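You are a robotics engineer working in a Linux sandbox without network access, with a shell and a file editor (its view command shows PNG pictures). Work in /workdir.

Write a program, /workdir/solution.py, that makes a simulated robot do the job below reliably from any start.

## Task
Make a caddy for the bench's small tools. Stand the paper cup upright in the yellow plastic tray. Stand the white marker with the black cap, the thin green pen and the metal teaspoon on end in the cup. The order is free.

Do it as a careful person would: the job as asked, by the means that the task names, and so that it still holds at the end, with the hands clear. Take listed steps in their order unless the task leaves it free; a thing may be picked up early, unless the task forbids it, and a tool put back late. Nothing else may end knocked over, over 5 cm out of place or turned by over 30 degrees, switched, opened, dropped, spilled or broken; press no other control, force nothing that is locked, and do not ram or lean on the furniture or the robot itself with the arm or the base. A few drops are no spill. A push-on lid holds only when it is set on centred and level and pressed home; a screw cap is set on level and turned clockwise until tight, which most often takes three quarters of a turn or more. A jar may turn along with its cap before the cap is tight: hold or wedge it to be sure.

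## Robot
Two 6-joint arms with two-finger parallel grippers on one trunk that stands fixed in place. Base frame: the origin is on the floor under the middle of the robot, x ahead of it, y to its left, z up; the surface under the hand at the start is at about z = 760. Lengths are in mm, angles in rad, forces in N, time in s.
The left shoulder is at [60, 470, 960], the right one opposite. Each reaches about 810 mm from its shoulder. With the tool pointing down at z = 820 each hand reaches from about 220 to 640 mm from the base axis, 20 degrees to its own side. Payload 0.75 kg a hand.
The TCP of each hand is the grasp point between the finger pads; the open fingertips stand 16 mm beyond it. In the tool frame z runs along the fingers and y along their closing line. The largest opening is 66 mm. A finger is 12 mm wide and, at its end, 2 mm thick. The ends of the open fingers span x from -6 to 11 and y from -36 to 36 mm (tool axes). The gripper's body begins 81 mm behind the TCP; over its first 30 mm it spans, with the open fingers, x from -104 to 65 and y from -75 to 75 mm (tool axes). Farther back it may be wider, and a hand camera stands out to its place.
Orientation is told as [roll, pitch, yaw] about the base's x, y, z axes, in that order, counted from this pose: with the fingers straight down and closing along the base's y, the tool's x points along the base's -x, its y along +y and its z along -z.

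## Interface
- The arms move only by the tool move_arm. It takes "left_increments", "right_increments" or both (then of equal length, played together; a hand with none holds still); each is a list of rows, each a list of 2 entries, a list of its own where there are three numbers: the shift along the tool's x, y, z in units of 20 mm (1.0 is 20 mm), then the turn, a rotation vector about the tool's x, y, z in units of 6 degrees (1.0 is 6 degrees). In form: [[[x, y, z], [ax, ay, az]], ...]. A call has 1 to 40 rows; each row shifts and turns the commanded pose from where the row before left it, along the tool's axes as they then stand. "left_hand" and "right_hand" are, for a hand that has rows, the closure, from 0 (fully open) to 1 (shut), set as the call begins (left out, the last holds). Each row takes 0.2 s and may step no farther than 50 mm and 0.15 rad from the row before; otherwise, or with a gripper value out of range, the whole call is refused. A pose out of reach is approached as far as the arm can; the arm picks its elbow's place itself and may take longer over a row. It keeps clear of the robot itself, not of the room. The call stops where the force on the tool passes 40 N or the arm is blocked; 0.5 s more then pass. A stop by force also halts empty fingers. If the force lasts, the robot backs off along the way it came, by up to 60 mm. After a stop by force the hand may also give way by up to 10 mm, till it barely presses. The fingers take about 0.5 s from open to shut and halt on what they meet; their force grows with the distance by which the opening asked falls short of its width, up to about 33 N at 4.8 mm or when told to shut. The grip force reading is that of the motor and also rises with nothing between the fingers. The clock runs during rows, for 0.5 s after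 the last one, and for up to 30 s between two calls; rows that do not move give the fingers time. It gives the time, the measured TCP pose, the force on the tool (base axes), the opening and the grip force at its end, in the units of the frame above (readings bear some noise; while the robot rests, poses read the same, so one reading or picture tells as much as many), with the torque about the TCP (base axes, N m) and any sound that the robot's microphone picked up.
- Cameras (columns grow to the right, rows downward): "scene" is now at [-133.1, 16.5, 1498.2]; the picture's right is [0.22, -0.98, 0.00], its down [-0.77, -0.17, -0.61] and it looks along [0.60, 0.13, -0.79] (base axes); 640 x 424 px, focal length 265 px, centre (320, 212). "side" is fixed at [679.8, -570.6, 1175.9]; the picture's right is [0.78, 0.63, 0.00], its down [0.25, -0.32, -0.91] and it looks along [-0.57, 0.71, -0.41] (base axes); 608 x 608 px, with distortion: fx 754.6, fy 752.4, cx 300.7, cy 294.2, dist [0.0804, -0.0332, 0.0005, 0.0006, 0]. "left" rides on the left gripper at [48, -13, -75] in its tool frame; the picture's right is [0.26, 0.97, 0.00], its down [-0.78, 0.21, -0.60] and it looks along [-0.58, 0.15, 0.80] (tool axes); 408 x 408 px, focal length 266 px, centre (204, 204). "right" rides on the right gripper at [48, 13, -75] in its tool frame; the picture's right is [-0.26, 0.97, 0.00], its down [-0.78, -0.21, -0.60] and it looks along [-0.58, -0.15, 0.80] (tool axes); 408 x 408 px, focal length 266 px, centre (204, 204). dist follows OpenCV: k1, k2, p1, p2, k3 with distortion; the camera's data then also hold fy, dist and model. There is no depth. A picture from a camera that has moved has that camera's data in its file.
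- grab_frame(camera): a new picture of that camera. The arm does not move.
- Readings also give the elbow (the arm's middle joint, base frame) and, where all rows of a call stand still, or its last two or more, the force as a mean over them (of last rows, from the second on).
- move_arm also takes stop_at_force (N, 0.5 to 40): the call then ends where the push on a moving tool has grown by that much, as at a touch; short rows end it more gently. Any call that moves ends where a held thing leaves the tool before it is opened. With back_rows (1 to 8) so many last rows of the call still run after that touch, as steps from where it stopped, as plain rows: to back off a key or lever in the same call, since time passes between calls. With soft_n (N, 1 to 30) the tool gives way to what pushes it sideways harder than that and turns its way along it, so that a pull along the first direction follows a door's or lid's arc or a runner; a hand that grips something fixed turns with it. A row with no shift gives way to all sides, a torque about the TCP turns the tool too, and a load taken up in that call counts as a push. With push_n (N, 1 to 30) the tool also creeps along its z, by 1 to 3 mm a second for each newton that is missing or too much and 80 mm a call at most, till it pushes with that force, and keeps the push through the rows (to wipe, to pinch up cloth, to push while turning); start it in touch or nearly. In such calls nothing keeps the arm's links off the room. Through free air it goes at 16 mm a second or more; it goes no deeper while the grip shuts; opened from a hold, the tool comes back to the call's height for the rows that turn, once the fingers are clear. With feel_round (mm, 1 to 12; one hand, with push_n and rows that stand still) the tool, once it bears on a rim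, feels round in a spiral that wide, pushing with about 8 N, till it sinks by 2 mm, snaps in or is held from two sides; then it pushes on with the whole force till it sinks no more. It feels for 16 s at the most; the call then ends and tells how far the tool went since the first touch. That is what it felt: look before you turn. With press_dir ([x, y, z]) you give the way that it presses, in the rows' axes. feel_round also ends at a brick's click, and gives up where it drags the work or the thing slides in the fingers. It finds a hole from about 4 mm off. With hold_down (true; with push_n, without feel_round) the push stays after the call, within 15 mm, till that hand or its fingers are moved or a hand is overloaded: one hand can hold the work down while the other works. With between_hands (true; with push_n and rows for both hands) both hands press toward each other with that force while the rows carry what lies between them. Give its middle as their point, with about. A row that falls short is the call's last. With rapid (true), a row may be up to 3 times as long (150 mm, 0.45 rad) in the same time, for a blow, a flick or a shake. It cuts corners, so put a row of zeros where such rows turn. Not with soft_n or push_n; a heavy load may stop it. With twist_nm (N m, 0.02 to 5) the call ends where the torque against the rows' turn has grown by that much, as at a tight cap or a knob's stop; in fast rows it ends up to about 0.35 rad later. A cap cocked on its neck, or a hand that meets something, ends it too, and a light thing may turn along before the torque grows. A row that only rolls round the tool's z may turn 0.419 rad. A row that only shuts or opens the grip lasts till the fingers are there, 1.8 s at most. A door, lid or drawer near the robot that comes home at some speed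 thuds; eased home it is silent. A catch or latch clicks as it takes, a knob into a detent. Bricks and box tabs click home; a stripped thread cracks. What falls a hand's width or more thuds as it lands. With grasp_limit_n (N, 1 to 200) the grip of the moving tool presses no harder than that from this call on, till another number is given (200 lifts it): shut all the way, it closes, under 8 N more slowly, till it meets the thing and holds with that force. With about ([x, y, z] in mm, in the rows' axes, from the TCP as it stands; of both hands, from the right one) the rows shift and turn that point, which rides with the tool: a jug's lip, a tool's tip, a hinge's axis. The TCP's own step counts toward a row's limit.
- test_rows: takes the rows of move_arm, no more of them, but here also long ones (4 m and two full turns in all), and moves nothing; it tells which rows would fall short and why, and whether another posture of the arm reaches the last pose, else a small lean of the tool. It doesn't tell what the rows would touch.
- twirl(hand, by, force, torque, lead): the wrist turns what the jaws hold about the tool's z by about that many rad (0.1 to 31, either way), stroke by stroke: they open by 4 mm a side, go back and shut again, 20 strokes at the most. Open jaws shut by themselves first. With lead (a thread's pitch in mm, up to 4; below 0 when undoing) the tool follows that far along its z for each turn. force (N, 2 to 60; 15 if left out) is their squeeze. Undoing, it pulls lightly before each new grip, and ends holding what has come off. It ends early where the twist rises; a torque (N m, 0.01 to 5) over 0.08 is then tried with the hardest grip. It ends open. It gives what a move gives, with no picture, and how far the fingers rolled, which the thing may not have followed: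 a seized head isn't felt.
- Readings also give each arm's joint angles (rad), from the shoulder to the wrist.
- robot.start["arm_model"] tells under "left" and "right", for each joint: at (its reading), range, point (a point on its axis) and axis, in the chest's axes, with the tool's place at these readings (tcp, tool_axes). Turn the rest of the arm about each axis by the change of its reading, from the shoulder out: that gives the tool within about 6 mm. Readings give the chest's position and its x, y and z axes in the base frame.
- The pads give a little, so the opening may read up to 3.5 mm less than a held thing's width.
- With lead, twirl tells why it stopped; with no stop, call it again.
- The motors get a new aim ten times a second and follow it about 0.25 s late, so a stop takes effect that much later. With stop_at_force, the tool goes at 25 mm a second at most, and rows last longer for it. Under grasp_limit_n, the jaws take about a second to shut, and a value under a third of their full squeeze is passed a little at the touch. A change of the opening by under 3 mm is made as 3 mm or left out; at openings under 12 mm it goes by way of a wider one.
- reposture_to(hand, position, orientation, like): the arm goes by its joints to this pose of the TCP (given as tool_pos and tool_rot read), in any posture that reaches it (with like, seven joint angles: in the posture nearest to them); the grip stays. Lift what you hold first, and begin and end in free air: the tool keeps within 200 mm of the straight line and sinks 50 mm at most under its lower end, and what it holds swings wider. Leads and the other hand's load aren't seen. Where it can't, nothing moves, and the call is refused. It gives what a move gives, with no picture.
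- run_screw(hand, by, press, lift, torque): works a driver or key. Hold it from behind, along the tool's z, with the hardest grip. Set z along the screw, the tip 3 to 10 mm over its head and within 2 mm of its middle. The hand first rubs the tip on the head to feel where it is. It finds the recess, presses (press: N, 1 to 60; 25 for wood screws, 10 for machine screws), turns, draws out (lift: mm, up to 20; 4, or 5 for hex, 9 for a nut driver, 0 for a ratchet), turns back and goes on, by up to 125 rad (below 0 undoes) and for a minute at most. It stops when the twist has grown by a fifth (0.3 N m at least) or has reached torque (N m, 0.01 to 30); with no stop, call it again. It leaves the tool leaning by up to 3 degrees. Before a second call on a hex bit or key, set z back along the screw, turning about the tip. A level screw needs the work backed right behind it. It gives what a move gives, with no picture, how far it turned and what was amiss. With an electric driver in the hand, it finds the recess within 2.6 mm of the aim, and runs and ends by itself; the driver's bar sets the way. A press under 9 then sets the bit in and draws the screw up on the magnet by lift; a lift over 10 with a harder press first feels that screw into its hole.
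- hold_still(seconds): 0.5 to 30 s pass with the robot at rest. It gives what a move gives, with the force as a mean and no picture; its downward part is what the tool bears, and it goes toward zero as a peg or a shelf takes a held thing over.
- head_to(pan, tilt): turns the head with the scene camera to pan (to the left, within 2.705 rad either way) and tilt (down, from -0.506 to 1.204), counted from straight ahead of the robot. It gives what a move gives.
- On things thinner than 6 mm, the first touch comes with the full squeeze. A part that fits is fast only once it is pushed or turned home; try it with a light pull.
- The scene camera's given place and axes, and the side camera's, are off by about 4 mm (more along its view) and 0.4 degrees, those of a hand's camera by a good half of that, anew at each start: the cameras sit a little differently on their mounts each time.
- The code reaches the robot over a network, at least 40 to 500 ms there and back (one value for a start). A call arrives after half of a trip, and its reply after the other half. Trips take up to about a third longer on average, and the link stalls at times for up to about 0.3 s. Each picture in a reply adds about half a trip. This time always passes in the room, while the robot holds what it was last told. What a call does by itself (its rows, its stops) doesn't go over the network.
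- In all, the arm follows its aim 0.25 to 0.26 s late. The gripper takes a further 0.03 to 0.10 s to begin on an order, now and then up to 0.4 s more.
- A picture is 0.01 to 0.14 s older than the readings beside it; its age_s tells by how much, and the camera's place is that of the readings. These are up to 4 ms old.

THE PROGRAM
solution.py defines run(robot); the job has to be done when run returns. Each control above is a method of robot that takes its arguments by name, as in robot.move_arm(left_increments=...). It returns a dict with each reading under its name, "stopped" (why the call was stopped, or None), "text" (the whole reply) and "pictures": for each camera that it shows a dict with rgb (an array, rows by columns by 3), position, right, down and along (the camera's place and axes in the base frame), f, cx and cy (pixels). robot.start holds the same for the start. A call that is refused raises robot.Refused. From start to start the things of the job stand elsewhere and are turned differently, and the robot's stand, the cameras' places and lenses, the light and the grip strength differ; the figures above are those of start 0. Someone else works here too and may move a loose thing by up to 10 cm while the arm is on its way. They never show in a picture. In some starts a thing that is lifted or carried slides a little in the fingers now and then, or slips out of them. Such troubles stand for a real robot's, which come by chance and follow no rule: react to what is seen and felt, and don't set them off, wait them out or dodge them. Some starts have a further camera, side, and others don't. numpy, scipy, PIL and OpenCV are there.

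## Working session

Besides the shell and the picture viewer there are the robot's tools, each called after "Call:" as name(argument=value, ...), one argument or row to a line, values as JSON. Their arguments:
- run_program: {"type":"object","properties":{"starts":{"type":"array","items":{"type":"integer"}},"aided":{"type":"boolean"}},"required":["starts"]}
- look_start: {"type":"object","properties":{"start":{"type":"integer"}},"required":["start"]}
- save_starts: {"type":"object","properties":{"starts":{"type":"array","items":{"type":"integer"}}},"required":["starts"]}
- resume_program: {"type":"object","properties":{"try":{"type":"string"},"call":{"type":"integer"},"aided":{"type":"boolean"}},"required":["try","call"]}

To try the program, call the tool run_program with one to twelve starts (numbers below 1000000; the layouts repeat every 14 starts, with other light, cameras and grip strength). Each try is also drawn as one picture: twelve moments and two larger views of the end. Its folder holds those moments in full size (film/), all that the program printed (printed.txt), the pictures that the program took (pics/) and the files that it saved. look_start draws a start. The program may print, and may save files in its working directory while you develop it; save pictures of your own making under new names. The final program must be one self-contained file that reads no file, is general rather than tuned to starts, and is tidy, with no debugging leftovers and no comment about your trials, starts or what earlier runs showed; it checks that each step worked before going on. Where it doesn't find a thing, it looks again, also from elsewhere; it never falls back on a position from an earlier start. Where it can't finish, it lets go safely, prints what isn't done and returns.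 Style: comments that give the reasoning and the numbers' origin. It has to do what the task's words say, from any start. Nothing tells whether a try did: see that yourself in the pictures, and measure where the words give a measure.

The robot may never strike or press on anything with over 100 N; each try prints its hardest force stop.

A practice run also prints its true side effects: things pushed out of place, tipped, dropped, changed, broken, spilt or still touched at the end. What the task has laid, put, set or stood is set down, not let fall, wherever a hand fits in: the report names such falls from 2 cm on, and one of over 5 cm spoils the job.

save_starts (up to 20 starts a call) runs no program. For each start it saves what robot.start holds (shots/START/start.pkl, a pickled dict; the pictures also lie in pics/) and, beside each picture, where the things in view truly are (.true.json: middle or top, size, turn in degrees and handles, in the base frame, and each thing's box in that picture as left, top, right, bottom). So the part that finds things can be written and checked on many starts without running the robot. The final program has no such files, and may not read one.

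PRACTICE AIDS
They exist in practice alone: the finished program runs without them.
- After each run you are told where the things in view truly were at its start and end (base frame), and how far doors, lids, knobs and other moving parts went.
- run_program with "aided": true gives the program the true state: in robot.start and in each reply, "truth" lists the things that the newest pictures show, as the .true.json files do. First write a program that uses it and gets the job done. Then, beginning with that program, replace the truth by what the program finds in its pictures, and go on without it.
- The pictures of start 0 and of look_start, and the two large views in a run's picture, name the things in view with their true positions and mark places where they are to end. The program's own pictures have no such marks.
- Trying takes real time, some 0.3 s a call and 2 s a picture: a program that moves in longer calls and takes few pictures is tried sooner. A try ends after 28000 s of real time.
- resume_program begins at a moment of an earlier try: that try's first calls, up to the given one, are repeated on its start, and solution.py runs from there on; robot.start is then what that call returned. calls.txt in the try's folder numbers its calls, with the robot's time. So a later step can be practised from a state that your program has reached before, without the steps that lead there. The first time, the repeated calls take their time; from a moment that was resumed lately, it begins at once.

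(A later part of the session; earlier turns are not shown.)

```bash
cd /workdir; ls; ls dev src; wc -l src/*.py; cat dev/mk.sh; cat src/10_base.py src/20_arm.py
```

```text
__pycache__
dev
pics
runs
shots
solution.py
src
start0
v
dev:
ba.py
ba2.py
built.py
cal_0123456789.pkl
cupsheet.py
ev.py
exp1.py
exp2.py
exp3.py
fitoff.py
grip.py
harness.py
inhand.py
ins.py
ins2.py
kin0.py
lag.py
load.py
mk.sh
old_sift_calib.py
rp.py
sil.pkl
t_cal.py
t_cal2.py
t_conf.py
t_crop.py
t_det.py
t_det2.py
t_det3.py
t_feat.py
t_fing.py
t_fing2.py
t_headchk.py
t_held.py
t_incup.py
t_m.py
t_m2.py
t_mos.py
t_plan.py
t_show.py
t_tray.py
touch.py
truecam.py
viz.py

src:
10_base.py
20_arm.py
30_view.py
50_things.py
55_calib.py
60_plan.py
70_job.py
   81 src/10_base.py
  226 src/20_arm.py
  175 src/30_view.py
  380 src/50_things.py
   66 src/55_calib.py
  327 src/60_plan.py
  505 src/70_job.py
 1760 total
#!/bin/sh
# mk.sh [final]: build solution.py, with the recording harness unless "final"
cd /workdir; cat src/*.py > solution.py
[ "$1" = final ] || cat dev/harness.py >> solution.py
python -m py_compile solution.py && python -m pyflakes solution.py 2>/dev/null; wc -l solution.py
import contextlib
import functools
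import itertools

import cv2
import numpy as np
from scipy import ndimage
from scipy.spatial import ConvexHull
from scipy.spatial.transform import Rotation

UP = np.array([0.0, 0.0, 1.0])
DOWNWARD = np.diag([-1.0, 1.0, -1.0])  # the tool's axes at zero roll, pitch and yaw
FULL_OPENING = 66.0


class Trouble(Exception):
    """A step did not work; the text says what was seen or felt."""


class NotFound(Trouble):
    """A thing was searched for everywhere."""


def turn(axis, angle):
    """Rotation matrices about the x (0), y (1) or z (2) axis; angle may be an array."""
    angle = np.asarray(angle, float)
    i, j = (axis + 1) % 3, (axis + 2) % 3
    m = np.zeros(angle.shape + (3, 3))
    m[..., axis, axis] = 1
    m[..., i, i] = m[..., j, j] = np.cos(angle)
    m[..., j, i] = np.sin(angle)
    m[..., i, j] = -np.sin(angle)
    return m


def spin(vector):
    """The rotation matrix of a rotation vector."""
    return Rotation.from_rotvec(vector).as_matrix()


def spin_vector(matrix):
    return Rotation.from_matrix(matrix).as_rotvec()


def norm(v):
    return np.linalg.norm(v, axis=-1)


def unit(v):
    return v / np.maximum(norm(v), 1e-9)[..., None]


def heading(angle):
    """Level unit vectors at these angles from the base's x axis."""
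    return np.stack([np.cos(angle), np.sin(angle), np.zeros_like(angle, float)], -1)


def bearing(v):
    return np.arctan2(v[..., 1], v[..., 0])


def apply(rot, v):
    return np.einsum("...ij,...j->...i", rot, v)


def inverse(rot):
    return np.swapaxes(rot, -1, -2)


def at_height(point, z):
    return np.array([point[0], point[1], z], float)


def ramp(value, zero, one):
    """0 at zero, 1 at one, and no more or less beyond them."""
    return np.clip((value - zero) / (one - zero), 0, 1)


def grid(*axes):
    """Every combination of the values, as one flat array per axis."""
    return [a.ravel() for a in np.meshgrid(*axes, indexing="ij")]


# ---------------------------------------------------------------------------- the arms

class Arm:
    """One arm: its kinematics, its calibration and its motion.

    Joint vectors are waist, shoulder, elbow, forearm roll, wrist pitch and wrist roll, with
    the right arm's signs. They are true angles: the motors' readings plus the offsets that
    calibrate() finds.
    """

    def __init__(self, robot, side):
        self.robot, self.side = robot, side
        model = robot.start["arm_model"][side]
        point = np.array(model["point"])
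        self.outward = 1.0 if side == "left" else -1.0
        self.signs = np.array([-self.outward, 1, 1, -self.outward, 1, -self.outward])
        self.shoulder = np.array(robot.start["chest position"]) + point[1]
        upper = point[3] - point[1]
        self.upper_arm, self.forearm = norm(upper), norm(point[5] - point[3])
        self.hand = norm(np.array(model["tcp"]) - point[5])
        # The elbow sits ahead of the upper arm's own axis by this angle.
        ahead = np.cross(UP, upper) @ model["axis"][1]
        self.crook = np.arctan2(ahead, upper[2]) - model["at"][1]
        self.limits = np.sort(np.delete(model["range"], 2, 0) * self.signs[:, None], 1)
        self.offsets = np.zeros(6)
        self.reading = robot.start
        self.aim = self.read_joints()  # where the motors were last told to go
        self.sense = np.ones(6)  # the way each joint last turned
        self.trim = np.zeros((2, 6))  # learnt lag, for turning down and for turning up
        pos, rot = self.forward(self.aim)
        place, axes = picture_pose(robot.start["pictures"][side])
        self.given_mount = rot.T @ (place - pos), rot.T @ axes
        self.mount = self.given_mount

    # -- kinematics

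    def joint_places(self, q):
        """The elbow and the wrist."""
        def link(angle, length):
            return length * (heading(q[..., 0]) * np.sin(angle)[..., None]
                             + UP * np.cos(angle)[..., None])
        elbow = self.shoulder + link(q[..., 1] + self.crook, self.upper_arm)
        return elbow, elbow + link(q[..., 1] + q[..., 2], self.forearm)

    def forward(self, q):
        rot = (turn(2, q[..., 0]) @ turn(1, q[..., 1] + q[..., 2]) @ turn(2, q[..., 3])
               @ turn(1, q[..., 4]) @ turn(2, q[..., 5]))
        return self.joint_places(q)[1] + self.hand * rot[..., 2], rot

    def solve(self, pos, rot):
        """Joints for tool poses, elbow up and wrist bent forward; NaN where out of reach."""
        wrist = pos - self.hand * rot[..., 2] - self.shoulder
        a, b = self.upper_arm, self.forearm
        cos = (norm(wrist) ** 2 - a * a - b * b) / (2 * a * b)
        bend = np.arccos(np.where(abs(cos) < 1, cos, np.nan))
        lean = (np.arctan2(norm(wrist[..., :2]), wrist[..., 2])
                - np.arctan2(b * np.sin(bend), a + b * cos))
        m = inverse(turn(2, bearing(wrist)) @ turn(1, lean + bend)) @ rot
        return np.stack([bearing(wrist), lean - self.crook, bend + self.crook,
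                         np.arctan2(m[..., 1, 2], m[..., 0, 2]),
                         np.arccos(np.clip(m[..., 2, 2], -1, 1)),
                         np.arctan2(m[..., 2, 1], -m[..., 2, 0])], -1)

    def leeway(self, q):
        """How far (rad) postures are from a joint's end, a straight elbow or a straight wrist.

        Near the last two, small moves of the tool need large ones of the joints. The forearm
        is kept from rolling past 110 degrees, so that the wrist never has to flip.
        """
        room = np.minimum(q - self.limits[:, 0], self.limits[:, 1] - q).min(-1)
        room = np.minimum.reduce([room, q[..., 2] - self.crook - 0.12, q[..., 4] - 0.2,
                                  1.92 - abs(q[..., 3]), 2.7 - q[..., 2]])
        return np.nan_to_num(room, nan=-1.0)

    # -- readings

    def read_joints(self):
        rot = Rotation.from_euler("xyz", self.reading[self.side + "_tool_rot"]).as_matrix()
        q = self.solve(np.array(self.reading[self.side + "_tool_pos"]), rot @ DOWNWARD)
        coarse = np.delete(self.reading[self.side + "_joint angles"], 2) * self.signs
        return q if np.all(abs(q - coarse) < 0.02) else coarse

    @property
    def joints(self):
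        return self.read_joints() + self.offsets

    @property
    def pose(self):
        return self.forward(self.joints)

    @property
    def opening(self):
        return self.reading[self.side + "_opening"]

    @property
    def upward_force(self):
        return self.reading[self.side + "_contact_force"][2]

    def camera_pose(self, q, mount=None):
        pos, rot = self.forward(q)
        place, axes = mount or self.mount
        return pos + apply(rot, place), rot @ axes

    # -- motion

    def lag(self, q, sense):
        """Where the joints come to rest, less their aim (rad), when turning this way.

        Friction holds each joint back, and the shoulder and the elbow also sag, the more the
        farther the arm leans out. The figures are measured ones; trim follows the rest.
        """
        lean = np.sin(q[1] + self.crook)
        turning_up = np.array([-3, 8 * lean, -4, -4, -5, -4]) / 1000 + self.trim[1]
        turning_down = np.array([3, 29 + 24 * lean, 18, 4, 5, 5]) / 1000 + self.trim[0]
        return np.where(sense > 0, turning_up, turning_down)

    def order(self, control, **options):
        """Call one of the robot's controls. After a stop, it aims at where it is."""
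        try:
            self.reading = control(**options)
        except self.robot.Refused as refusal:
            raise Trouble(f"the {self.side} arm refuses: {refusal}") from refusal
        if self.reading["stopped"]:
            self.aim = self.read_joints()
            raise Trouble(self.reading["stopped"].split(";")[0])

    def play(self, aims, **options):
        """Send motor aims as rows: at most 40 a call, each under 50 mm and 0.15 rad."""
        steps = []
        for aim in aims:
            start = steps[-1] if steps else self.aim
            (p0, r0), (p1, r1) = self.forward(start), self.forward(aim)
            n = int(max(norm(p1 - p0) / 44, norm(spin_vector(r0.T @ r1)) / 0.13)) + 1
            steps += list(np.linspace(start, aim, n + 1)[1:])
        for first in range(0, len(steps), 40):
            pos, rot = self.forward(np.array([self.aim] + steps[first:first + 40]))
            shifts = apply(inverse(rot[:-1]), np.diff(pos, axis=0)) / 20
            turns = spin_vector(inverse(rot[:-1]) @ rot[1:]) / np.radians(6)
            options[self.side + "_increments"] = np.stack([shifts, turns], 1).tolist()
            self.order(self.robot.move_arm, **options)
            self.aim = steps[first:first + 40][-1]

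    def follow(self, path, learn=True):
        """Go through these postures, a row for each, aiming off by the lag."""
        aims, anchor = [], self.joints
        moved = np.zeros(6, bool)
        for q in path:
            # A joint that is within 2 mrad (about one count of its encoder) is left alone.
            turning = abs(q - anchor) > 0.002
            self.sense = np.where(turning, np.sign(q - anchor), self.sense)
            anchor = np.where(turning, q, anchor)
            moved |= turning
            aims.append(np.where(moved, q - self.offsets - self.lag(q, self.sense), self.aim))
        self.play(aims + aims[-1:])
        if learn:
            missed = np.clip(self.joints - path[-1], -0.01, 0.01) * moved
            self.trim[(self.sense > 0).astype(int), np.arange(6)] += 0.7 * missed
            self.trim = np.clip(self.trim, -0.02, 0.02)

    def settle(self, q, point=(0.0, 0.0, 0.0), within=1.5):
        """Correct until a point that rides with the tool is within so many mm of its goal."""
        pos, rot = self.forward(q)
        for _ in range(4):
            now, now_rot = self.pose
            if max(norm(now - pos), norm(now - pos + (now_rot - rot) @ point)) < within:
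                return
            self.follow([q])

    def line(self, pos, rot, step=12.0, start=None):
        """Postures along the straight line to a pose, step mm (or step/200 rad) apart."""
        p0, r0 = start or self.pose
        swing = spin_vector(r0.T @ rot)
        n = int(max(norm(pos - p0), 200 * norm(swing)) / step) + 1
        share = np.linspace(0, 1, n + 1)[1:, None]
        return self.solve(p0 + share * (pos - p0), r0 @ spin(share * swing))

    def slide(self, pos, rot=None, step=12.0, learn=True):
        """Move the tool along a straight line."""
        path = self.line(pos, self.pose[1] if rot is None else rot, step)
        if self.leeway(path).min() < -0.1:
            raise Trouble(f"the {self.side} arm cannot reach {np.round(pos)}")
        self.follow(path, learn)

    def nudge(self, shift):
        """A small move that goes on from the last one, with no new allowance for the lag."""
        pos, rot = self.pose
        self.play([self.aim + np.nan_to_num(self.solve(pos + shift, rot) - self.joints)] * 2)

    def sweep(self, start, goal, step=35.0):
        """Postures along the straight line in joint space, about step mm of travel apart."""
        pos, rot = self.forward(np.linspace(start, goal, 9))
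        swing = norm(spin_vector(inverse(rot[:-1]) @ rot[1:])).sum()
        n = int(max(norm(np.diff(pos, axis=0)).sum(), 300 * swing) / step) + 1
        return np.linspace(start, goal, n + 1)[1:]

    def resync(self):
        """Make the robot's commanded pose equal to aim; rows only tell changes of it."""
        self.aim = self.read_joints() - (self.lag(self.joints, 1) + self.lag(self.joints, -1)) / 2
        pos, rot = self.forward(self.aim)
        self.order(self.robot.reposture_to, hand=self.side, position=pos.tolist(),
                   orientation=Rotation.from_matrix(rot @ DOWNWARD).as_euler("xyz").tolist(),
                   like=np.insert(self.aim * self.signs, 2, 0).tolist())

    def grip(self, opening, force=None):
        """Set the fingers (mm), with rows that stand still to give them time."""
        options = {self.side + "_hand": float(np.clip(1 - opening / FULL_OPENING, 0, 1))}
        if force:
            options["grasp_limit_n"] = force
        self.play([self.aim] * (7 if force else 3), **options)

    def posture(self, swing, radius, z, rot):
        """The posture with the TCP at a bearing and a distance from the shoulder."""
        return self.solve(at_height(self.shoulder + radius * heading(swing), z), rot)

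    @property
    def parked(self):
        """Drawn in and turned 60 degrees outward: clear of the bench and the head's view."""
        swing = self.outward * np.radians(60)
        return self.posture(swing, 250, self.shoulder[2] + 70, turn(2, swing / 2) @ DOWNWARD)


def picture_pose(picture):
    axes = np.array([picture["right"], picture["down"], picture["along"]], float).T
    return np.array(picture["position"], float), Rotation.from_matrix(axes).as_matrix()
```

```bash
cd /workdir; cat src/30_view.py src/55_calib.py
```

```text
# ---------------------------------------------------------------------------- the robot's shape

# A finger's cross-sections in tool axes, fitted to its outline in the hand cameras: z, least
# and most x, and how far its inner and outer face lie beyond half the opening.
FINGER = np.array([[16, -2, 8, 0, 3], [-50, -25, 22, 6, 30], [-72, -22, 20, 6, 30]], float)
FINGERTIP = np.array([3.0, 0.0, 16.0])  # midway between the fingers' ends
# The robot's own table: its front edge, half width and top (the shoulders are 127 mm higher).
STAND_FRONT, STAND_HALF_WIDTH, STAND_TOP = 175.0, 600.0, 833.0


def finger_points(opening, side, step):
    """Points about step mm apart along a finger's four long edges, in tool axes."""
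    z = np.linspace(FINGER[0, 0], FINGER[-1, 0], int(88 / step) + 1)
    least, most, inner, outer = (np.interp(-z, -FINGER[:, 0], edge) for edge in FINGER.T[1:])
    return np.vstack([np.c_[x, side * (opening / 2 + y), z]
                      for x in (least, most) for y in (inner, outer)])


def body_balls(arm):
    """Balls (x, y, z, radius) in tool axes that hold the gripper behind its fingers."""
    rail = [(x, y, -86, 17) for x in (-9, 11) for y in np.linspace(-62, 62, 7)]
    housing = [(-82, 0, -113, 30), (-48, 0, -118, 20), (-10, 0, -118, 36)]
    wrist = [(0, 0, z, 36) for z in (-150, -175, -200)]
    camera = [(x, arm.mount[0][1], -81, r) for x, r in ((34, 8), (55, 13))]
    return np.array(rail + housing + wrist + camera, float)


def arm_balls(arm, q):
    """Middles and radii of balls that hold the arm but for its fingers, in the base frame."""
    pos, rot = arm.forward(q)
    elbow, wrist = (p[..., None, :] for p in arm.joint_places(q))
    body = body_balls(arm)
    share = np.linspace(0, 1, 8)[:, None]
    middles = [pos[..., None, :] + body[:, :3] @ inverse(rot), elbow + share * (wrist - elbow),
               arm.shoulder + share * (elbow - arm.shoulder)]
    return np.concatenate(middles, -2), np.r_[body[:, 3], np.full(16, 42.0)]


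# ---------------------------------------------------------------------------- pictures

YELLOW, GREEN, BROWN, BLACK, METAL, COLOUR, EDGE, GREY = range(8)


class View:
    """A picture, with its camera's pose, as maps of how yellow, green, ... each pixel is."""

    def __init__(self, picture, arms, owner=None):
        self.rgb = np.asarray(picture["rgb"], np.float32) + 1
        self.tones = cv2.GaussianBlur(np.log(self.rgb + 15), (0, 0), 0.6)
        self.focal = picture["f"]
        self.middle = np.array([picture["cx"], picture["cy"]]) - 0.5
        self.place, self.axes = picture_pose(picture)
        self.owner = owner
        if owner:
            # The camera's given pose is the freshest reading of the arm's motors.
            rot = self.axes @ owner.given_mount[1].T
            self.motors = owner.solve(self.place - rot @ owner.given_mount[0], rot)
            self.update_pose()
        self.free = self.robot_mask(arms) == 0
        # The maps lie side by side, NaN where the robot is in the way and in a column between.
        maps = np.where(self.free, self.feature_maps(), np.nan)
        maps = np.pad(maps, ((0, 0), (0, 0), (1, 1)), constant_values=np.nan)
        self.maps = np.hstack(list(maps)).astype(np.float32)

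    def update_pose(self):
        self.place, self.axes = self.owner.camera_pose(self.motors + self.owner.offsets)

    def project(self, points):
        """Pixels and depths of points."""
        local = (points - self.place) @ self.axes
        depth = local[..., 2]
        return local[..., :2] * self.focal / np.maximum(depth, 1)[..., None] + self.middle, depth

    def read(self, points, feature):
        """A feature (one for all, or one for each) at the points; NaN where they are unseen."""
        pixels, depth = self.project(points)
        width = self.rgb.shape[1]
        column = np.where(depth > 20, np.clip(pixels[..., 0], -1, width), -1)
        flat = np.stack([column + 1 + feature * (width + 2), np.clip(pixels[..., 1], -2, 999)], -1)
        table = np.resize(flat.astype(np.float32), (depth.size // 1024 + 1, 1024, 2))
        values = cv2.remap(self.maps, table, None, cv2.INTER_LINEAR, borderValue=np.nan)
        return values.ravel()[:depth.size].reshape(depth.shape)

    def hide(self, middles, radii):
        """Leave out what lies behind a thing that is made of these balls."""
        around = heading(np.arange(12) * np.pi / 6)
        mask = self.outline((middles[:, None] + radii[:, None, None] * around).reshape(-1, 3))
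        self.maps[np.tile(np.pad(mask, ((0, 0), (1, 1))), GREY + 1) > 0] = np.nan

    def outline(self, points):
        """A mask of the convex hull of those of the points that are before the camera."""
        mask = np.zeros(self.rgb.shape[:2], np.uint8)
        pixels, depth = self.project(points)
        if (depth > 8).sum() > 2:
            cv2.fillConvexPoly(mask, cv2.convexHull(pixels[depth > 8].round().astype(np.int32)), 1)
        return mask

    def robot_mask(self, arms):
        x, y, z = grid(np.linspace(-300, STAND_FRONT, 12),
                       np.linspace(-1, 1, 25) * STAND_HALF_WIDTH, [STAND_TOP - 50, STAND_TOP])
        mask = self.outline(np.c_[x, y, z])
        for arm in arms:
            own = arm is self.owner
            q = self.motors + arm.offsets if own else arm.joints
            pos, rot = arm.forward(q)
            for side in (-1, 1):
                mask |= self.outline(pos + finger_points(arm.opening, side, 3) @ rot.T)
            if not own:
                middles, radii = arm_balls(arm, q)
                for pixel, depth, radius in zip(*self.project(middles), radii):
                    if depth > radius:
                        cv2.circle(mask, tuple(int(v) for v in pixel),
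                                   int(radius * self.focal / depth), 1, -1)
        if not self.owner:
            return cv2.dilate(mask, np.ones((3, 3)))
        # A hand camera sits up to 4 mm off its given place, which is 12 pixels at the fingers.
        # In that margin they are told from the bench by their blackness.
        grown = cv2.dilate(mask, cv2.getStructuringElement(cv2.MORPH_ELLIPSE, (25, 25)))
        if self.owner.opening < FULL_OPENING - 6:  # then their sliders are in the picture, too
            grown[len(grown) * 2 // 5:] = 1
        value = cv2.GaussianBlur(self.rgb, (0, 0), 1).max(2)
        black = (value < 0.4 * np.percentile(value[grown == 0], 80)).astype(np.uint8)
        black = cv2.morphologyEx(black, cv2.MORPH_OPEN, np.ones((3, 3)))
        return cv2.dilate(black & grown | cv2.erode(mask, np.ones((5, 5))), np.ones((5, 5)))

    def feature_maps(self):
        """Colours are taken against the bench's white, which cancels the light and the cast.

        Each ramp runs between what the thing and what its look-alikes show in the pictures.
        """
        rgb = cv2.GaussianBlur(self.rgb, (0, 0), 0.7)
        least = rgb.min(2)
        rgb = rgb / np.median(rgb[self.free & (least >= np.percentile(least[self.free], 75))], 0)
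        scale = rgb.max(2) + 0.08  # the addition keeps the grain of dark pixels colourless
        r, g, b = np.moveaxis(rgb, 2, 0) / scale
        plain = ramp(np.ptp(rgb, axis=2) / scale, 0.3, 0.15)
        grey = rgb.mean(2)
        around = np.clip(np.where(self.free, grey, 0.85) * 150, 1, 255).astype(np.uint8)
        shade = grey / np.maximum(cv2.medianBlur(around, 91) / 150, 0.5)
        # Bare metal mirrors the room: it is much darker or brighter than what is round it.
        metal = cv2.morphologyEx(ramp(abs(np.log(shade)), 0.1, 0.4) * plain, cv2.MORPH_CLOSE,
                                 np.ones((3, 3)))
        slope = np.hypot(*np.gradient(grey)) / (grey + 0.2)
        return np.array([
            ramp(np.minimum(r, g) - b, 0.2, 0.4) * ramp(abs(r - g - 0.05), 0.28, 0.18),
            ramp(g - np.maximum(r, b), 0.04, 0.2),
            ramp(r - g, 0.06, 0.14) * ramp(abs(g - b - 0.2), 0.2, 0.1),
            ramp(shade, 0.65, 0.35) * plain,
            metal,
            1 - plain,
            np.tanh(np.maximum(slope - 1.5 * np.median(slope[self.free]), 0) / 0.03),
            grey])


def level_grid(middle, half, step, z):
    """A square grid of points on a level plane; rows run along x, columns along y."""
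    offsets = np.arange(-half, half + step / 2, step)
    x, y = np.meshgrid(middle[0] + offsets, middle[1] + offsets, indexing="ij")
    return np.dstack([x, y, np.full_like(x, z)])


def pooled(views, places, feature, unseen):
    """A feature's mean over the views at places(view), or unseen where none of them sees.

    Near views count most.
    """
    total = weight = 0
    for view in views:
        points = places(view)
        values = view.read(points, feature)
        share = np.isfinite(values) * (100 / norm(points - view.place)) ** 4
        total, weight = total + share * np.nan_to_num(values), weight + share
    return np.where(weight > 0, total / (weight + 1e-12), unseen)


# ---------------------------------------------------------------------------- calibration
# The hands lie some degrees from where they are read, as if each joint's zero were off. The
# arms' offsets, the cameras' seats and the things' places are fitted together, so that each
# thing appears in each picture where it should.

# How far off each may be. An arm: its joints (rad), its camera's place (mm) and turn (rad).
ARM_SPREAD = np.r_[np.radians([1, 0.7, 0.7, 3, 2, 3]), [2.5] * 3, [np.radians(0.25)] * 3]
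HEAD_SPREAD = np.r_[[5.0] * 3, [np.radians(0.4)] * 3]
THING_SPREAD = np.array([30, 30, 0.2])


def sightings(views, things, search):
    """For each thing in each view: the view, the thing's number and its marks' pixels."""
    found = []
    for view, (number, thing) in itertools.product(views, enumerate(things)):
        if np.isfinite(view.read(thing.marks(), GREY)).mean() < 0.7:
            continue
        if search and view.owner:
            seen = find_resting(thing.kind, [view], thing.middle, 50, 1)[0]
            if thing.kind is TRAY:
                seen.way = seen.way * np.sign(seen.way @ thing.way)
        else:
            seen = refit(thing, [view], 2.5)
        if seen.score > 0.7 * thing.kind.least and seen.way @ thing.way > 0.95:
            found.append((view, number, view.project(seen.marks())[0]))
    return found


def calibrate(arms, head, views, things):
    """Fit the arms, the head's view and the things; returns each arm's count of good sightings."""
    spread = np.r_[np.tile(ARM_SPREAD, 2), HEAD_SPREAD, np.tile(THING_SPREAD, len(things))]
    given_head = head.place, head.axes
    given_things = [(thing.middle, thing.way) for thing in things]

    def misses(x):
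        """Adopt these values, in units of their spread; gives each sighting's miss in pixels."""
        *of_arms, of_head, of_things = np.split(x * spread, [12, 24, 30])
        for arm, part in zip(arms, of_arms):
            place, axes = arm.given_mount
            arm.offsets, arm.mount = part[:6], (place + part[6:9], spin(part[9:]) @ axes)
        head.place, head.axes = given_head[0] + of_head[:3], spin(of_head[3:]) @ given_head[1]
        for view in views:
            view.update_pose()
        for thing, (middle, way), part in zip(things, given_things, of_things.reshape(-1, 3)):
            thing.middle, thing.way = middle + part * [1, 1, 0], turn(2, part[2]) @ way
        marks = [thing.marks() for thing in things]
        return np.array([(view.project(marks[number])[0] - pixels).ravel()
                         for view, number, pixels in seen])

    x = np.zeros(len(spread))
    # Each round measures anew from the better poses. In its Gauss-Newton steps, wrong
    # sightings lose their say as the tolerance (pixels) narrows.
    for search, tolerances in ((True, [20, 10, 5, 3]), (True, [5, 3, 2]), (False, [2, 1.5, 1]),
                               (False, [1, 1])):
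        seen = sightings([head] + views, things, search)
        for tolerance in tolerances if seen else []:
            miss = misses(x)
            slope = np.array([(misses(x + 1e-3 * e) - miss).ravel() for e in np.eye(len(x))]) / 1e-3
            weight = np.repeat(0.5 / (tolerance ** 2 + (miss ** 2).mean(1)), miss.shape[1])
            x -= np.linalg.solve(slope * weight @ slope.T + np.eye(len(x)),
                                 slope * weight @ miss.ravel() + x)
        miss = misses(x)
    good = [view.owner for (view, _, _), row in zip(seen, miss) if abs(row).mean() < 1.2]
    return [good.count(arm) for arm in arms]
```

```bash
cd /workdir; cat src/50_things.py
```

```text
# ---------------------------------------------------------------------------- the things

BOTH = np.array([-1, 1])
DOUBT = 0.3  # what a feature counts where no view shows it
BENCH = 760.0  # the bench's height as the task gives it; touch and sight correct it


class Kind:
    """What a thing looks like, as parts that are each a list of probes.

    A probe is (along, across, front, feature, sign): a point by the thing's middle where the
    feature should be there (+1) or not (-1). All but the tray are round, and turn
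    their front to the camera.
    """

    def __init__(self, name, stations, radii, height, least, parts, veto=np.zeros((0, 5))):
        self.name, self.stations, self.radii = name, stations, radii  # its radius along it
        self.length = stations[-1] - stations[0]
        self.height = height  # of its middle over the bench, at rest
        self.least = least  # the score that tells it from its look-alikes
        table = np.vstack(parts + [veto])
        self.points, self.features, signs = table[:, :3], table[:, 3].astype(int), table[:, 4]
        member = np.repeat(np.eye(len(parts) + 1), [len(part) for part in parts + [veto]], 0)
        weights = sum(sign * alike / np.maximum(alike.sum(0), 1) for sign in (1, -1)
                      for alike in [member * (signs == sign)[:, None]])
        self.weights = weights[:, :-1] + weights[:, -1:]  # the veto counts against every part

    def probe_points(self, view, middles, ways):
        front = UP if self is TRAY else view.place - middles
        across = unit(np.cross(front, ways))
        axes = np.stack([ways, across, np.cross(ways, across)], -2)
        return middles[..., None, :] + self.points @ axes

    def weights_for(self, views):
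        """The hands look down into the cup: they miss its sleeve, but see its rim large."""
        return self.weights[:, :1] if self is CUP and views[0].owner else self.weights

    def readings(self, views, middles, ways, unseen):
        places = functools.partial(self.probe_points, middles=middles, ways=ways)
        return pooled(views, places, self.features, unseen)

    def score(self, views, middles, ways):
        """How well the whole thing fits at each pose: 0 for bare bench, 1 at the very best."""
        return fair_mean(self.readings(views, middles, ways, DOUBT) @ self.weights_for(views), -1)

    def part_score(self, views, middles, ways):
        """The same for a thing that is partly hidden: only what can be seen of it counts."""
        values = self.readings(views, middles, ways, np.nan)
        weights = self.weights_for(views).mean(1)
        seen = np.isfinite(values)
        shown = seen @ np.maximum(weights, 0)
        # Probes against count as much as those for, also where most of them are hidden.
        against = np.nan_to_num(values) @ np.minimum(weights, 0)
        against *= shown * np.minimum(weights, 0).sum() / (seen @ np.minimum(weights, 0) - 1e-6)
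        return (np.nan_to_num(values) @ np.maximum(weights, 0) + against) / (0.7 * shown + 0.3)


def fair_mean(parts, axis):
    """A mean in which the worst part counts most, so that all parts have to be there."""
    return 0.6 * parts.mean(axis) + 0.4 * parts.min(axis)


def probes(along, across, front, feature, sign):
    return np.stack(np.broadcast_arrays(along, across, front, feature, sign), -1).reshape(-1, 5)


def stripe(stations, half_widths, feature):
    """Probes 2 mm within and 2.5 mm without the outline of a part of a rod."""
    first, last = stations[0], stations[-1]
    along = np.linspace(first + 2, last - 2, int((last - first) / 9) + 2)[:, None]
    half = np.interp(along, stations, half_widths)
    return np.vstack([
        probes(along, (half - 2) * np.array([-1, 0, 1]), 0, feature, 1),
        probes(along, (half + 2.5) * BOTH, 0, feature, -1),
        probes(np.array([[first - 2.5], [last + 2.5]]), 2 * BOTH, 0, feature, -1)])


def contour(stations, half_widths):
    """Probes for an edge along the outline of a part of a rod, and for none 6 mm outside it."""
    along = np.linspace(stations[0], stations[-1], int(np.ptp(stations) / 7))[:, None]
    half = np.interp(along, stations, half_widths)
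    return np.vstack([probes(along, half * BOTH, 0, EDGE, 1),
                      probes(along, (half + 6) * BOTH, 0, EDGE, -1)])


def ring(along, radius, feature, sign, degrees=np.arange(0, 360, 10)):
    angles = np.radians(degrees)
    return probes(along, radius * np.sin(angles), radius * np.cos(angles), feature, sign)


def frame(beyond, front, feature, sign):
    """Probes along the tray's four sides, so far beyond its rim."""
    share, (length, width) = np.linspace(-0.85, 0.85, 6)[:, None], TRAY_HALF + beyond
    return np.vstack([probes(share * length, BOTH * width, front, feature, sign),
                      probes(BOTH * length, share * width, front, feature, sign)])


# All sizes are measured on the things. A rod's way points to its cap, point or bowl, the
# cup's to its mouth, the tray's along its length.
TRAY_HALF, TRAY_HEIGHT, TRAY_FLOOR = np.array([75.0, 55.0]), 35.0, 4.0
CUP_FOOT, CUP_RIM, CUP_HEIGHT, CUP_FLOOR = 29.0, 44.0, 112.0, 5.0
CUP_TAPER = (CUP_RIM - CUP_FOOT) / CUP_HEIGHT


def cup_radius(along):
    """The cup's radius at a distance from its middle toward its mouth."""
    return (CUP_FOOT + CUP_RIM) / 2 + CUP_TAPER * along


def sleeve(alongs, sign):
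    return np.vstack([ring(along, cup_radius(along), BROWN, sign, np.arange(-45, 46, 15))
                      for along in alongs])


# The tray: yellow up to its outline, at its rim and its foot, and an edge along the rim.
TRAY = Kind("yellow tray", [-75, 75], [55, 55], TRAY_HEIGHT / 2, 0.35, [
    np.vstack([frame(-2.5, 17, YELLOW, 1), frame(2.5, 17, YELLOW, -1),
               frame(-5.5, -16, YELLOW, 1), frame(-0.5, -16, YELLOW, -1)]),
    np.vstack([frame(-1, 17, EDGE, 1), frame(5, 17, EDGE, -1), frame(-8, 17, EDGE, -1)])])
# The cup: a thin round rim, and a brown sleeve with a dark band that no dish has.
CUP = Kind("paper cup", [-56, 56], [CUP_FOOT, CUP_RIM], CUP_HEIGHT / 2, 0.4, [
    np.vstack([ring(55, CUP_RIM, EDGE, 1), ring(55, CUP_RIM + 7, EDGE, -1),
               ring(55, CUP_RIM - 8, EDGE, -1)]),
    np.vstack([sleeve([-20, 20], 1), sleeve([-45, 0, 45], -1)])])
# The marker: a black cap and tail, and between them a body that is as white as the bench.
MARKER = Kind("marker", [-67.5, 67.5], [9, 9], 9, 0.38, [
    stripe([17, 67], [9, 9], BLACK), stripe([-68, -60], [8.5, 8.5], BLACK),
    contour([-58, 15], [8.5, 8.5])],
    probes(np.linspace(-55, 12, 6)[:, None, None], 4 * BOTH[:, None], 0, [COLOUR, BLACK], -1))
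PEN = Kind("pen", [-71, -62, 53, 71], [3, 5, 5, 1], 5, 0.45, [
    stripe([-62, 20], [4.5, 4.5], GREEN), stripe([20, 53], [4.5, 4.5], BLACK)])
HANDLE, BOWL = ([-70, -55, 22], [4, 4.5, 3]), ([24, 32, 45, 60, 70], [4, 11.5, 14.5, 11, 3])
SPOON = Kind("teaspoon", HANDLE[0] + BOWL[0], HANDLE[1] + BOWL[1], 7, 0.42, [
    stripe(*HANDLE, METAL), stripe(*BOWL, METAL), contour(*HANDLE), contour(*BOWL)],
    probes(np.linspace(-60, 60, 7)[:, None], 4 * BOTH, 0, COLOUR, -1))
RODS = (SPOON, MARKER, PEN)  # the widest goes first, while the cup has most room


class Thing:
    """A thing of some kind, at a pose."""

    def __init__(self, kind, middle, way, score=0.0):
        self.kind, self.middle, self.way, self.score = kind, middle, way, score

    def at(self, along):
        return self.middle + np.multiply.outer(along, self.way)

    def radius(self, along):
        return np.interp(along, self.kind.stations, self.kind.radii)

    def moved(self, pos, rot):
        return Thing(self.kind, pos + rot @ self.middle, rot @ self.way, self.score)

    def seen_from(self, pos, rot):
        """Its pose in the axes of a tool."""
        return self.moved(-rot.T @ pos, rot.T)

    def balls(self):
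        along = np.linspace(self.kind.stations[0] + 4, self.kind.stations[-1] - 4, 14)
        return self.at(along), self.radius(along)

    def marks(self):
        """Four points on it that tell its place in a picture."""
        if self.kind is CUP:
            return self.at(CUP_HEIGHT / 2) + CUP_RIM * heading(np.arange(4) * np.pi / 2)
        if self.kind is TRAY:
            corners = np.stack(grid(BOTH * TRAY_HALF[0], BOTH * TRAY_HALF[1], [0]), 1)
            return self.middle + 0.8 * corners @ turn(2, bearing(self.way)).T
        return self.at(np.array([-55, -20, 20, 55]))

    def along_and_off(self, points):
        along = (points - self.middle) @ self.way
        return along, norm(points - self.at(along))

    def distance(self, points):
        """From its surface; the cup and the tray count as their walls alone."""
        if self.kind is TRAY:
            local = (points - self.middle) @ turn(2, bearing(self.way))
            wall = abs((abs(local[..., :2]) - TRAY_HALF).max(-1) + 2)
            return np.hypot(wall, np.maximum(local[..., 2] - TRAY_HEIGHT / 2, 0)) - 2
        along, off = self.along_and_off(points)
        radius = self.radius(along)
        beyond = abs(along) - self.kind.length / 2
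        if self.kind is CUP:
            return np.hypot(off - radius, np.maximum(beyond, 0)) - 1
        return np.hypot(off, np.maximum(beyond + radius, 0)) - radius

    def shows(self, points, eye):
        """Which of the points in or over this cup can be seen from the eye."""
        along, eye_along = (points - self.middle) @ self.way, (eye - self.middle) @ self.way
        share = (CUP_HEIGHT / 2 - along) / np.maximum(eye_along - along, 1)
        crossing = points + share[..., None] * (eye - points)
        return (share < 0) | (self.along_and_off(crossing)[1] < CUP_RIM - 3)


def foot_of(load):
    """A held rod's far end, and the way to it."""
    way = load.way * np.sign(load.way @ (load.middle - FINGERTIP))
    return load.middle + way * load.kind.length / 2, way


# ---------------------------------------------------------------------------- finding things

JITTER = np.vstack([np.zeros(6), np.random.default_rng(0).normal(size=(119, 6))])


def climb(score, start, spread, rounds=9):
    """The best parameters near a start, by ever closer trials; score takes them in rows."""
    best = np.array(start, float)
    for k in range(rounds):
        trials = best + np.roll(JITTER, k, 1)[:, :len(best)] * np.array(spread) * 0.72 ** k
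        values = score(trials)
        best = trials[values.argmax()]
    return best, values.max()


def scan(kind, views, middle, half, count):
    """The likeliest places and bearings of a thing that rests on the bench in a square.

    Its probes are slid over the views as laid flat at the probes' height.
    """
    step, pad = 2.5, 40  # the padding, in cells, holds the longest thing's probes
    points, weights = kind.points, kind.weights
    angles = np.radians(np.arange(0, 180 if kind is TRAY else 360, 4))
    if kind is CUP:  # it stands on end, and only its rim is level
        points, weights, angles = np.roll(points, -1, 1), weights[:, :1], [0]
    plane = level_grid(middle, half + pad * step, step, BENCH + kind.height)

    @functools.cache
    def laid_flat(feature, height):
        return pooled(views, lambda view: plane + height * UP, feature, DOUBT).astype(np.float32)

    size = len(plane) - 2 * pad
    scores = []
    for angle in angles:
        shifts = np.round(points[:, :2] @ turn(2, angle)[:2, :2].T / step).astype(int) + pad
        parts = np.zeros((weights.shape[1], size, size), np.float32)
        for probe, part in np.argwhere(weights):
            i, j = shifts[probe]
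            values = laid_flat(kind.features[probe], points[probe, 2])[i:i + size, j:j + size]
            cv2.scaleAdd(values, weights[probe, part], parts[part], parts[part])
        scores.append(fair_mean(parts, 0))
    best, bearings = np.max(scores, 0), np.take(angles, np.argmax(scores, 0))
    peaks = np.argwhere(best == ndimage.maximum_filter(best, 11))
    peaks = peaks[np.argsort(-best[tuple(peaks.T)])[:count]]
    return [(*plane[i + pad, j + pad, :2], bearings[i, j]) for i, j in peaks]


def find_resting(kind, views, middle, half, count=4):
    """Candidates for a thing that rests on the bench in a square, best first."""
    def pose(x):
        middles = np.concatenate([x[..., :2], np.full_like(x[..., :1], BENCH + kind.height)], -1)
        return middles, middles * 0 + UP if kind is CUP else heading(x[..., 2])

    found = []
    for seed in scan(kind, views, middle, half, count):
        best, score = climb(lambda x: kind.score(views, *pose(x)), seed, [3, 3, 0.05])
        found.append(Thing(kind, *pose(best), score))
    return sorted(found, key=lambda thing: -thing.score)


def refit(thing, views, spread=4.0):
    """The thing where the views show it near its known place; they may show only a part."""
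    def pose(x):
        return thing.middle + x * [1, 1, 0], apply(turn(2, x[..., 2]), thing.way)

    best, score = climb(lambda x: thing.kind.part_score(views, *pose(x)), np.zeros(3),
                        [spread, spread, spread / 100])
    return Thing(thing.kind, *pose(best), score)


def find_propped(flat, views):
    """A thing that was taken to lie flat, fitted again with any height and slope.

    The first view fixes the plane in which it lies; the others tell where in that plane.
    """
    slide, rise, slope = grid(np.arange(-30, 31, 5), np.arange(0, 61, 5),
                              np.radians(np.arange(-40, 41, 5)))
    rays = views[0].place - flat.at(slide)
    seeds = np.c_[flat.at(slide) + rays * (rise / rays[:, 2])[:, None],
                  flat.way * np.cos(slope)[:, None] + unit(rays) * np.sin(slope)[:, None]]

    def score(x):
        lowest = x[:, 2] - abs(unit(x[:, 3:])[:, 2]) * flat.kind.length / 2
        return flat.kind.score(views, x[:, :3], unit(x[:, 3:])) - ramp(lowest, BENCH, BENCH - 30)

    best, value = climb(score, seeds[score(seeds).argmax()], [2, 2, 3, 0.03, 0.03, 0.05], 12)
    return Thing(flat.kind, best[:3], unit(best[3:]), value)


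def change_map(view, before, point):
    """How much each pixel differs from an earlier view of that camera: 0 to 1.

    A hand comes back to within some mm only. The views are matched at the point's height, and
    what is nearer or farther is allowed to have shifted by a pixel.
    """
    corners = level_grid(point, 50, 100, point[2]).reshape(-1, 3)
    warp = cv2.getPerspectiveTransform(*(np.float32(v.project(corners)[0]) for v in (before, view)))
    old, free = (cv2.warpPerspective(image, warp, view.free.shape[::-1])
                 for image in (before.tones, np.float32(before.free)))
    free = (ndimage.minimum_filter(free, 3) > 0.99) & view.free
    new = view.tones - np.median((view.tones - old)[free], 0)  # the exposure may have changed
    box = np.ones((3, 3) if view.owner else (1, 1))
    change = np.maximum(new - cv2.dilate(old, box), cv2.erode(old, box) - new).max(2)
    return np.where(free, np.tanh(np.maximum(change, 0) / 0.15), np.nan)


def standing_out(view, change, axes, half, aside=0.0):
    """How much more has changed at points on rods' axes than beside them; NaN where unseen."""
    across = unit(np.cross(axes[:, -1:] - axes[:, :1], view.place - axes))
    offsets = np.array([-0.4 * half, 0.4 * half, -half - 5, half + 5])[:, None] + aside
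    pixels = np.moveaxis(view.project(axes + offsets[..., None] * across)[0], -1, 0)
    values = ndimage.map_coordinates(change, pixels[::-1], order=1, cval=np.nan)
    # The rod's shadow may lie on one of its sides, so the quieter side counts most.
    return values[:2].mean(0) - 0.7 * np.fmin(*values[2:]) - 0.3 * np.fmax(*values[2:])


def find_held(load, pos, rot, view, befores):
    """A held rod's pose (tool axes), from where the head's view differs from earlier ones.

    Between flat fingers it can swing about their closing line. It cannot slide far, as it is
    held near its end.
    """
    change = np.fmin.reduce([change_map(view, before, pos) for before in befores])
    foot, way = foot_of(load)
    reach = (foot - FINGERTIP) @ way
    pivot = foot - reach * way
    along = np.linspace(25, reach - 3, 14)
    half = load.radius(load.along_and_off(pivot + along[:, None] * way)[0])

    def score(x):
        """x: the swing, and how far the head sees the hand beside where it is read."""
        ways = apply(turn(1, x[:, :1]), way)
        axes = pos + (pivot + along[:, None] * ways) @ rot.T
        seen = np.nan_to_num(standing_out(view, change, axes, half, x[:, 1:]), nan=0.1)
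        # It takes clear evidence to say that a rod has swung, and none swings up into the hand.
        return (np.average(seen, 1, half) - 0.1 * ramp(abs(x[:, 0]), 0.05, 0.15)
                - (ways[:, 0, 2] < -0.1) - (x[:, 1] / 20) ** 2)

    seeds = np.stack(grid(np.radians(np.arange(-75, 76, 1.5)), [-4, -2, 0, 2, 4]), 1)
    (swing, _), value = climb(score, seeds[score(seeds).argmax()], [0.02, 1.5])
    swung = load.moved(pivot - turn(1, swing) @ pivot, turn(1, swing))
    return Thing(load.kind, swung.middle, swung.way, value)


def find_in_cup(rod, cup, views, befores):
    """A rod that was let go over the cup, as it stands out in what is new in the views."""
    changes = [change_map(*pair, cup.at(30)) for pair in zip(views, befores)]
    kind, upward = rod.kind, np.copysign(1, rod.way[2])
    along = np.linspace(25, kind.length - 4, 18)
    half = rod.radius((along - kind.length / 2) * upward)

    def pose(x):
        """From the x and y of its foot and of where it passes the rim."""
        level = np.pad(x.reshape(-1, 2, 2), ((0, 0), (0, 0), (0, 1)))
        feet = cup.at(CUP_FLOOR - CUP_HEIGHT / 2) + level[:, 0]
        return feet, unit(cup.at(CUP_HEIGHT / 2) + level[:, 1] - feet)

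    def score(x):
        feet, ups = pose(x)
        axes = feet[:, None] + along[:, None] * ups[:, None]
        total = length = 0
        for view, change in zip(views, changes):
            # Each view counts by the length that the rod has in it.
            seen = standing_out(view, change, axes, half)
            share = (np.isfinite(seen) * cup.shows(axes, view.place)
                     * norm(np.cross(ups[:, None], unit(view.place - axes))))
            total, length = total + (share * np.nan_to_num(seen)).sum(1), length + share.sum(1)
        in_wall = np.maximum(norm(x.reshape(-1, 2, 2)) + kind.radii[1] - [CUP_FOOT, CUP_RIM] - 2, 0)
        return total / (length + 3) - 0.03 * in_wall.sum(1)

    feet, tops = np.arange(-21, 22, 7.0), np.arange(-42, 43, 3.0)
    seeds = np.stack(grid(feet, feet, tops, tops), -1)
    seeds = seeds[(norm(seeds[:, :2]) < 25) & (norm(seeds[:, 2:]) < 43)]
    best, value = max((climb(score, seed, [4, 4, 1.5, 1.5]) for seed in
                       seeds[np.argsort(-score(seeds))[:24:4]]), key=lambda fit: fit[1])
    (foot,), (up,) = pose(best)
    return Thing(kind, foot + up * kind.length / 2, up * upward, value)
```

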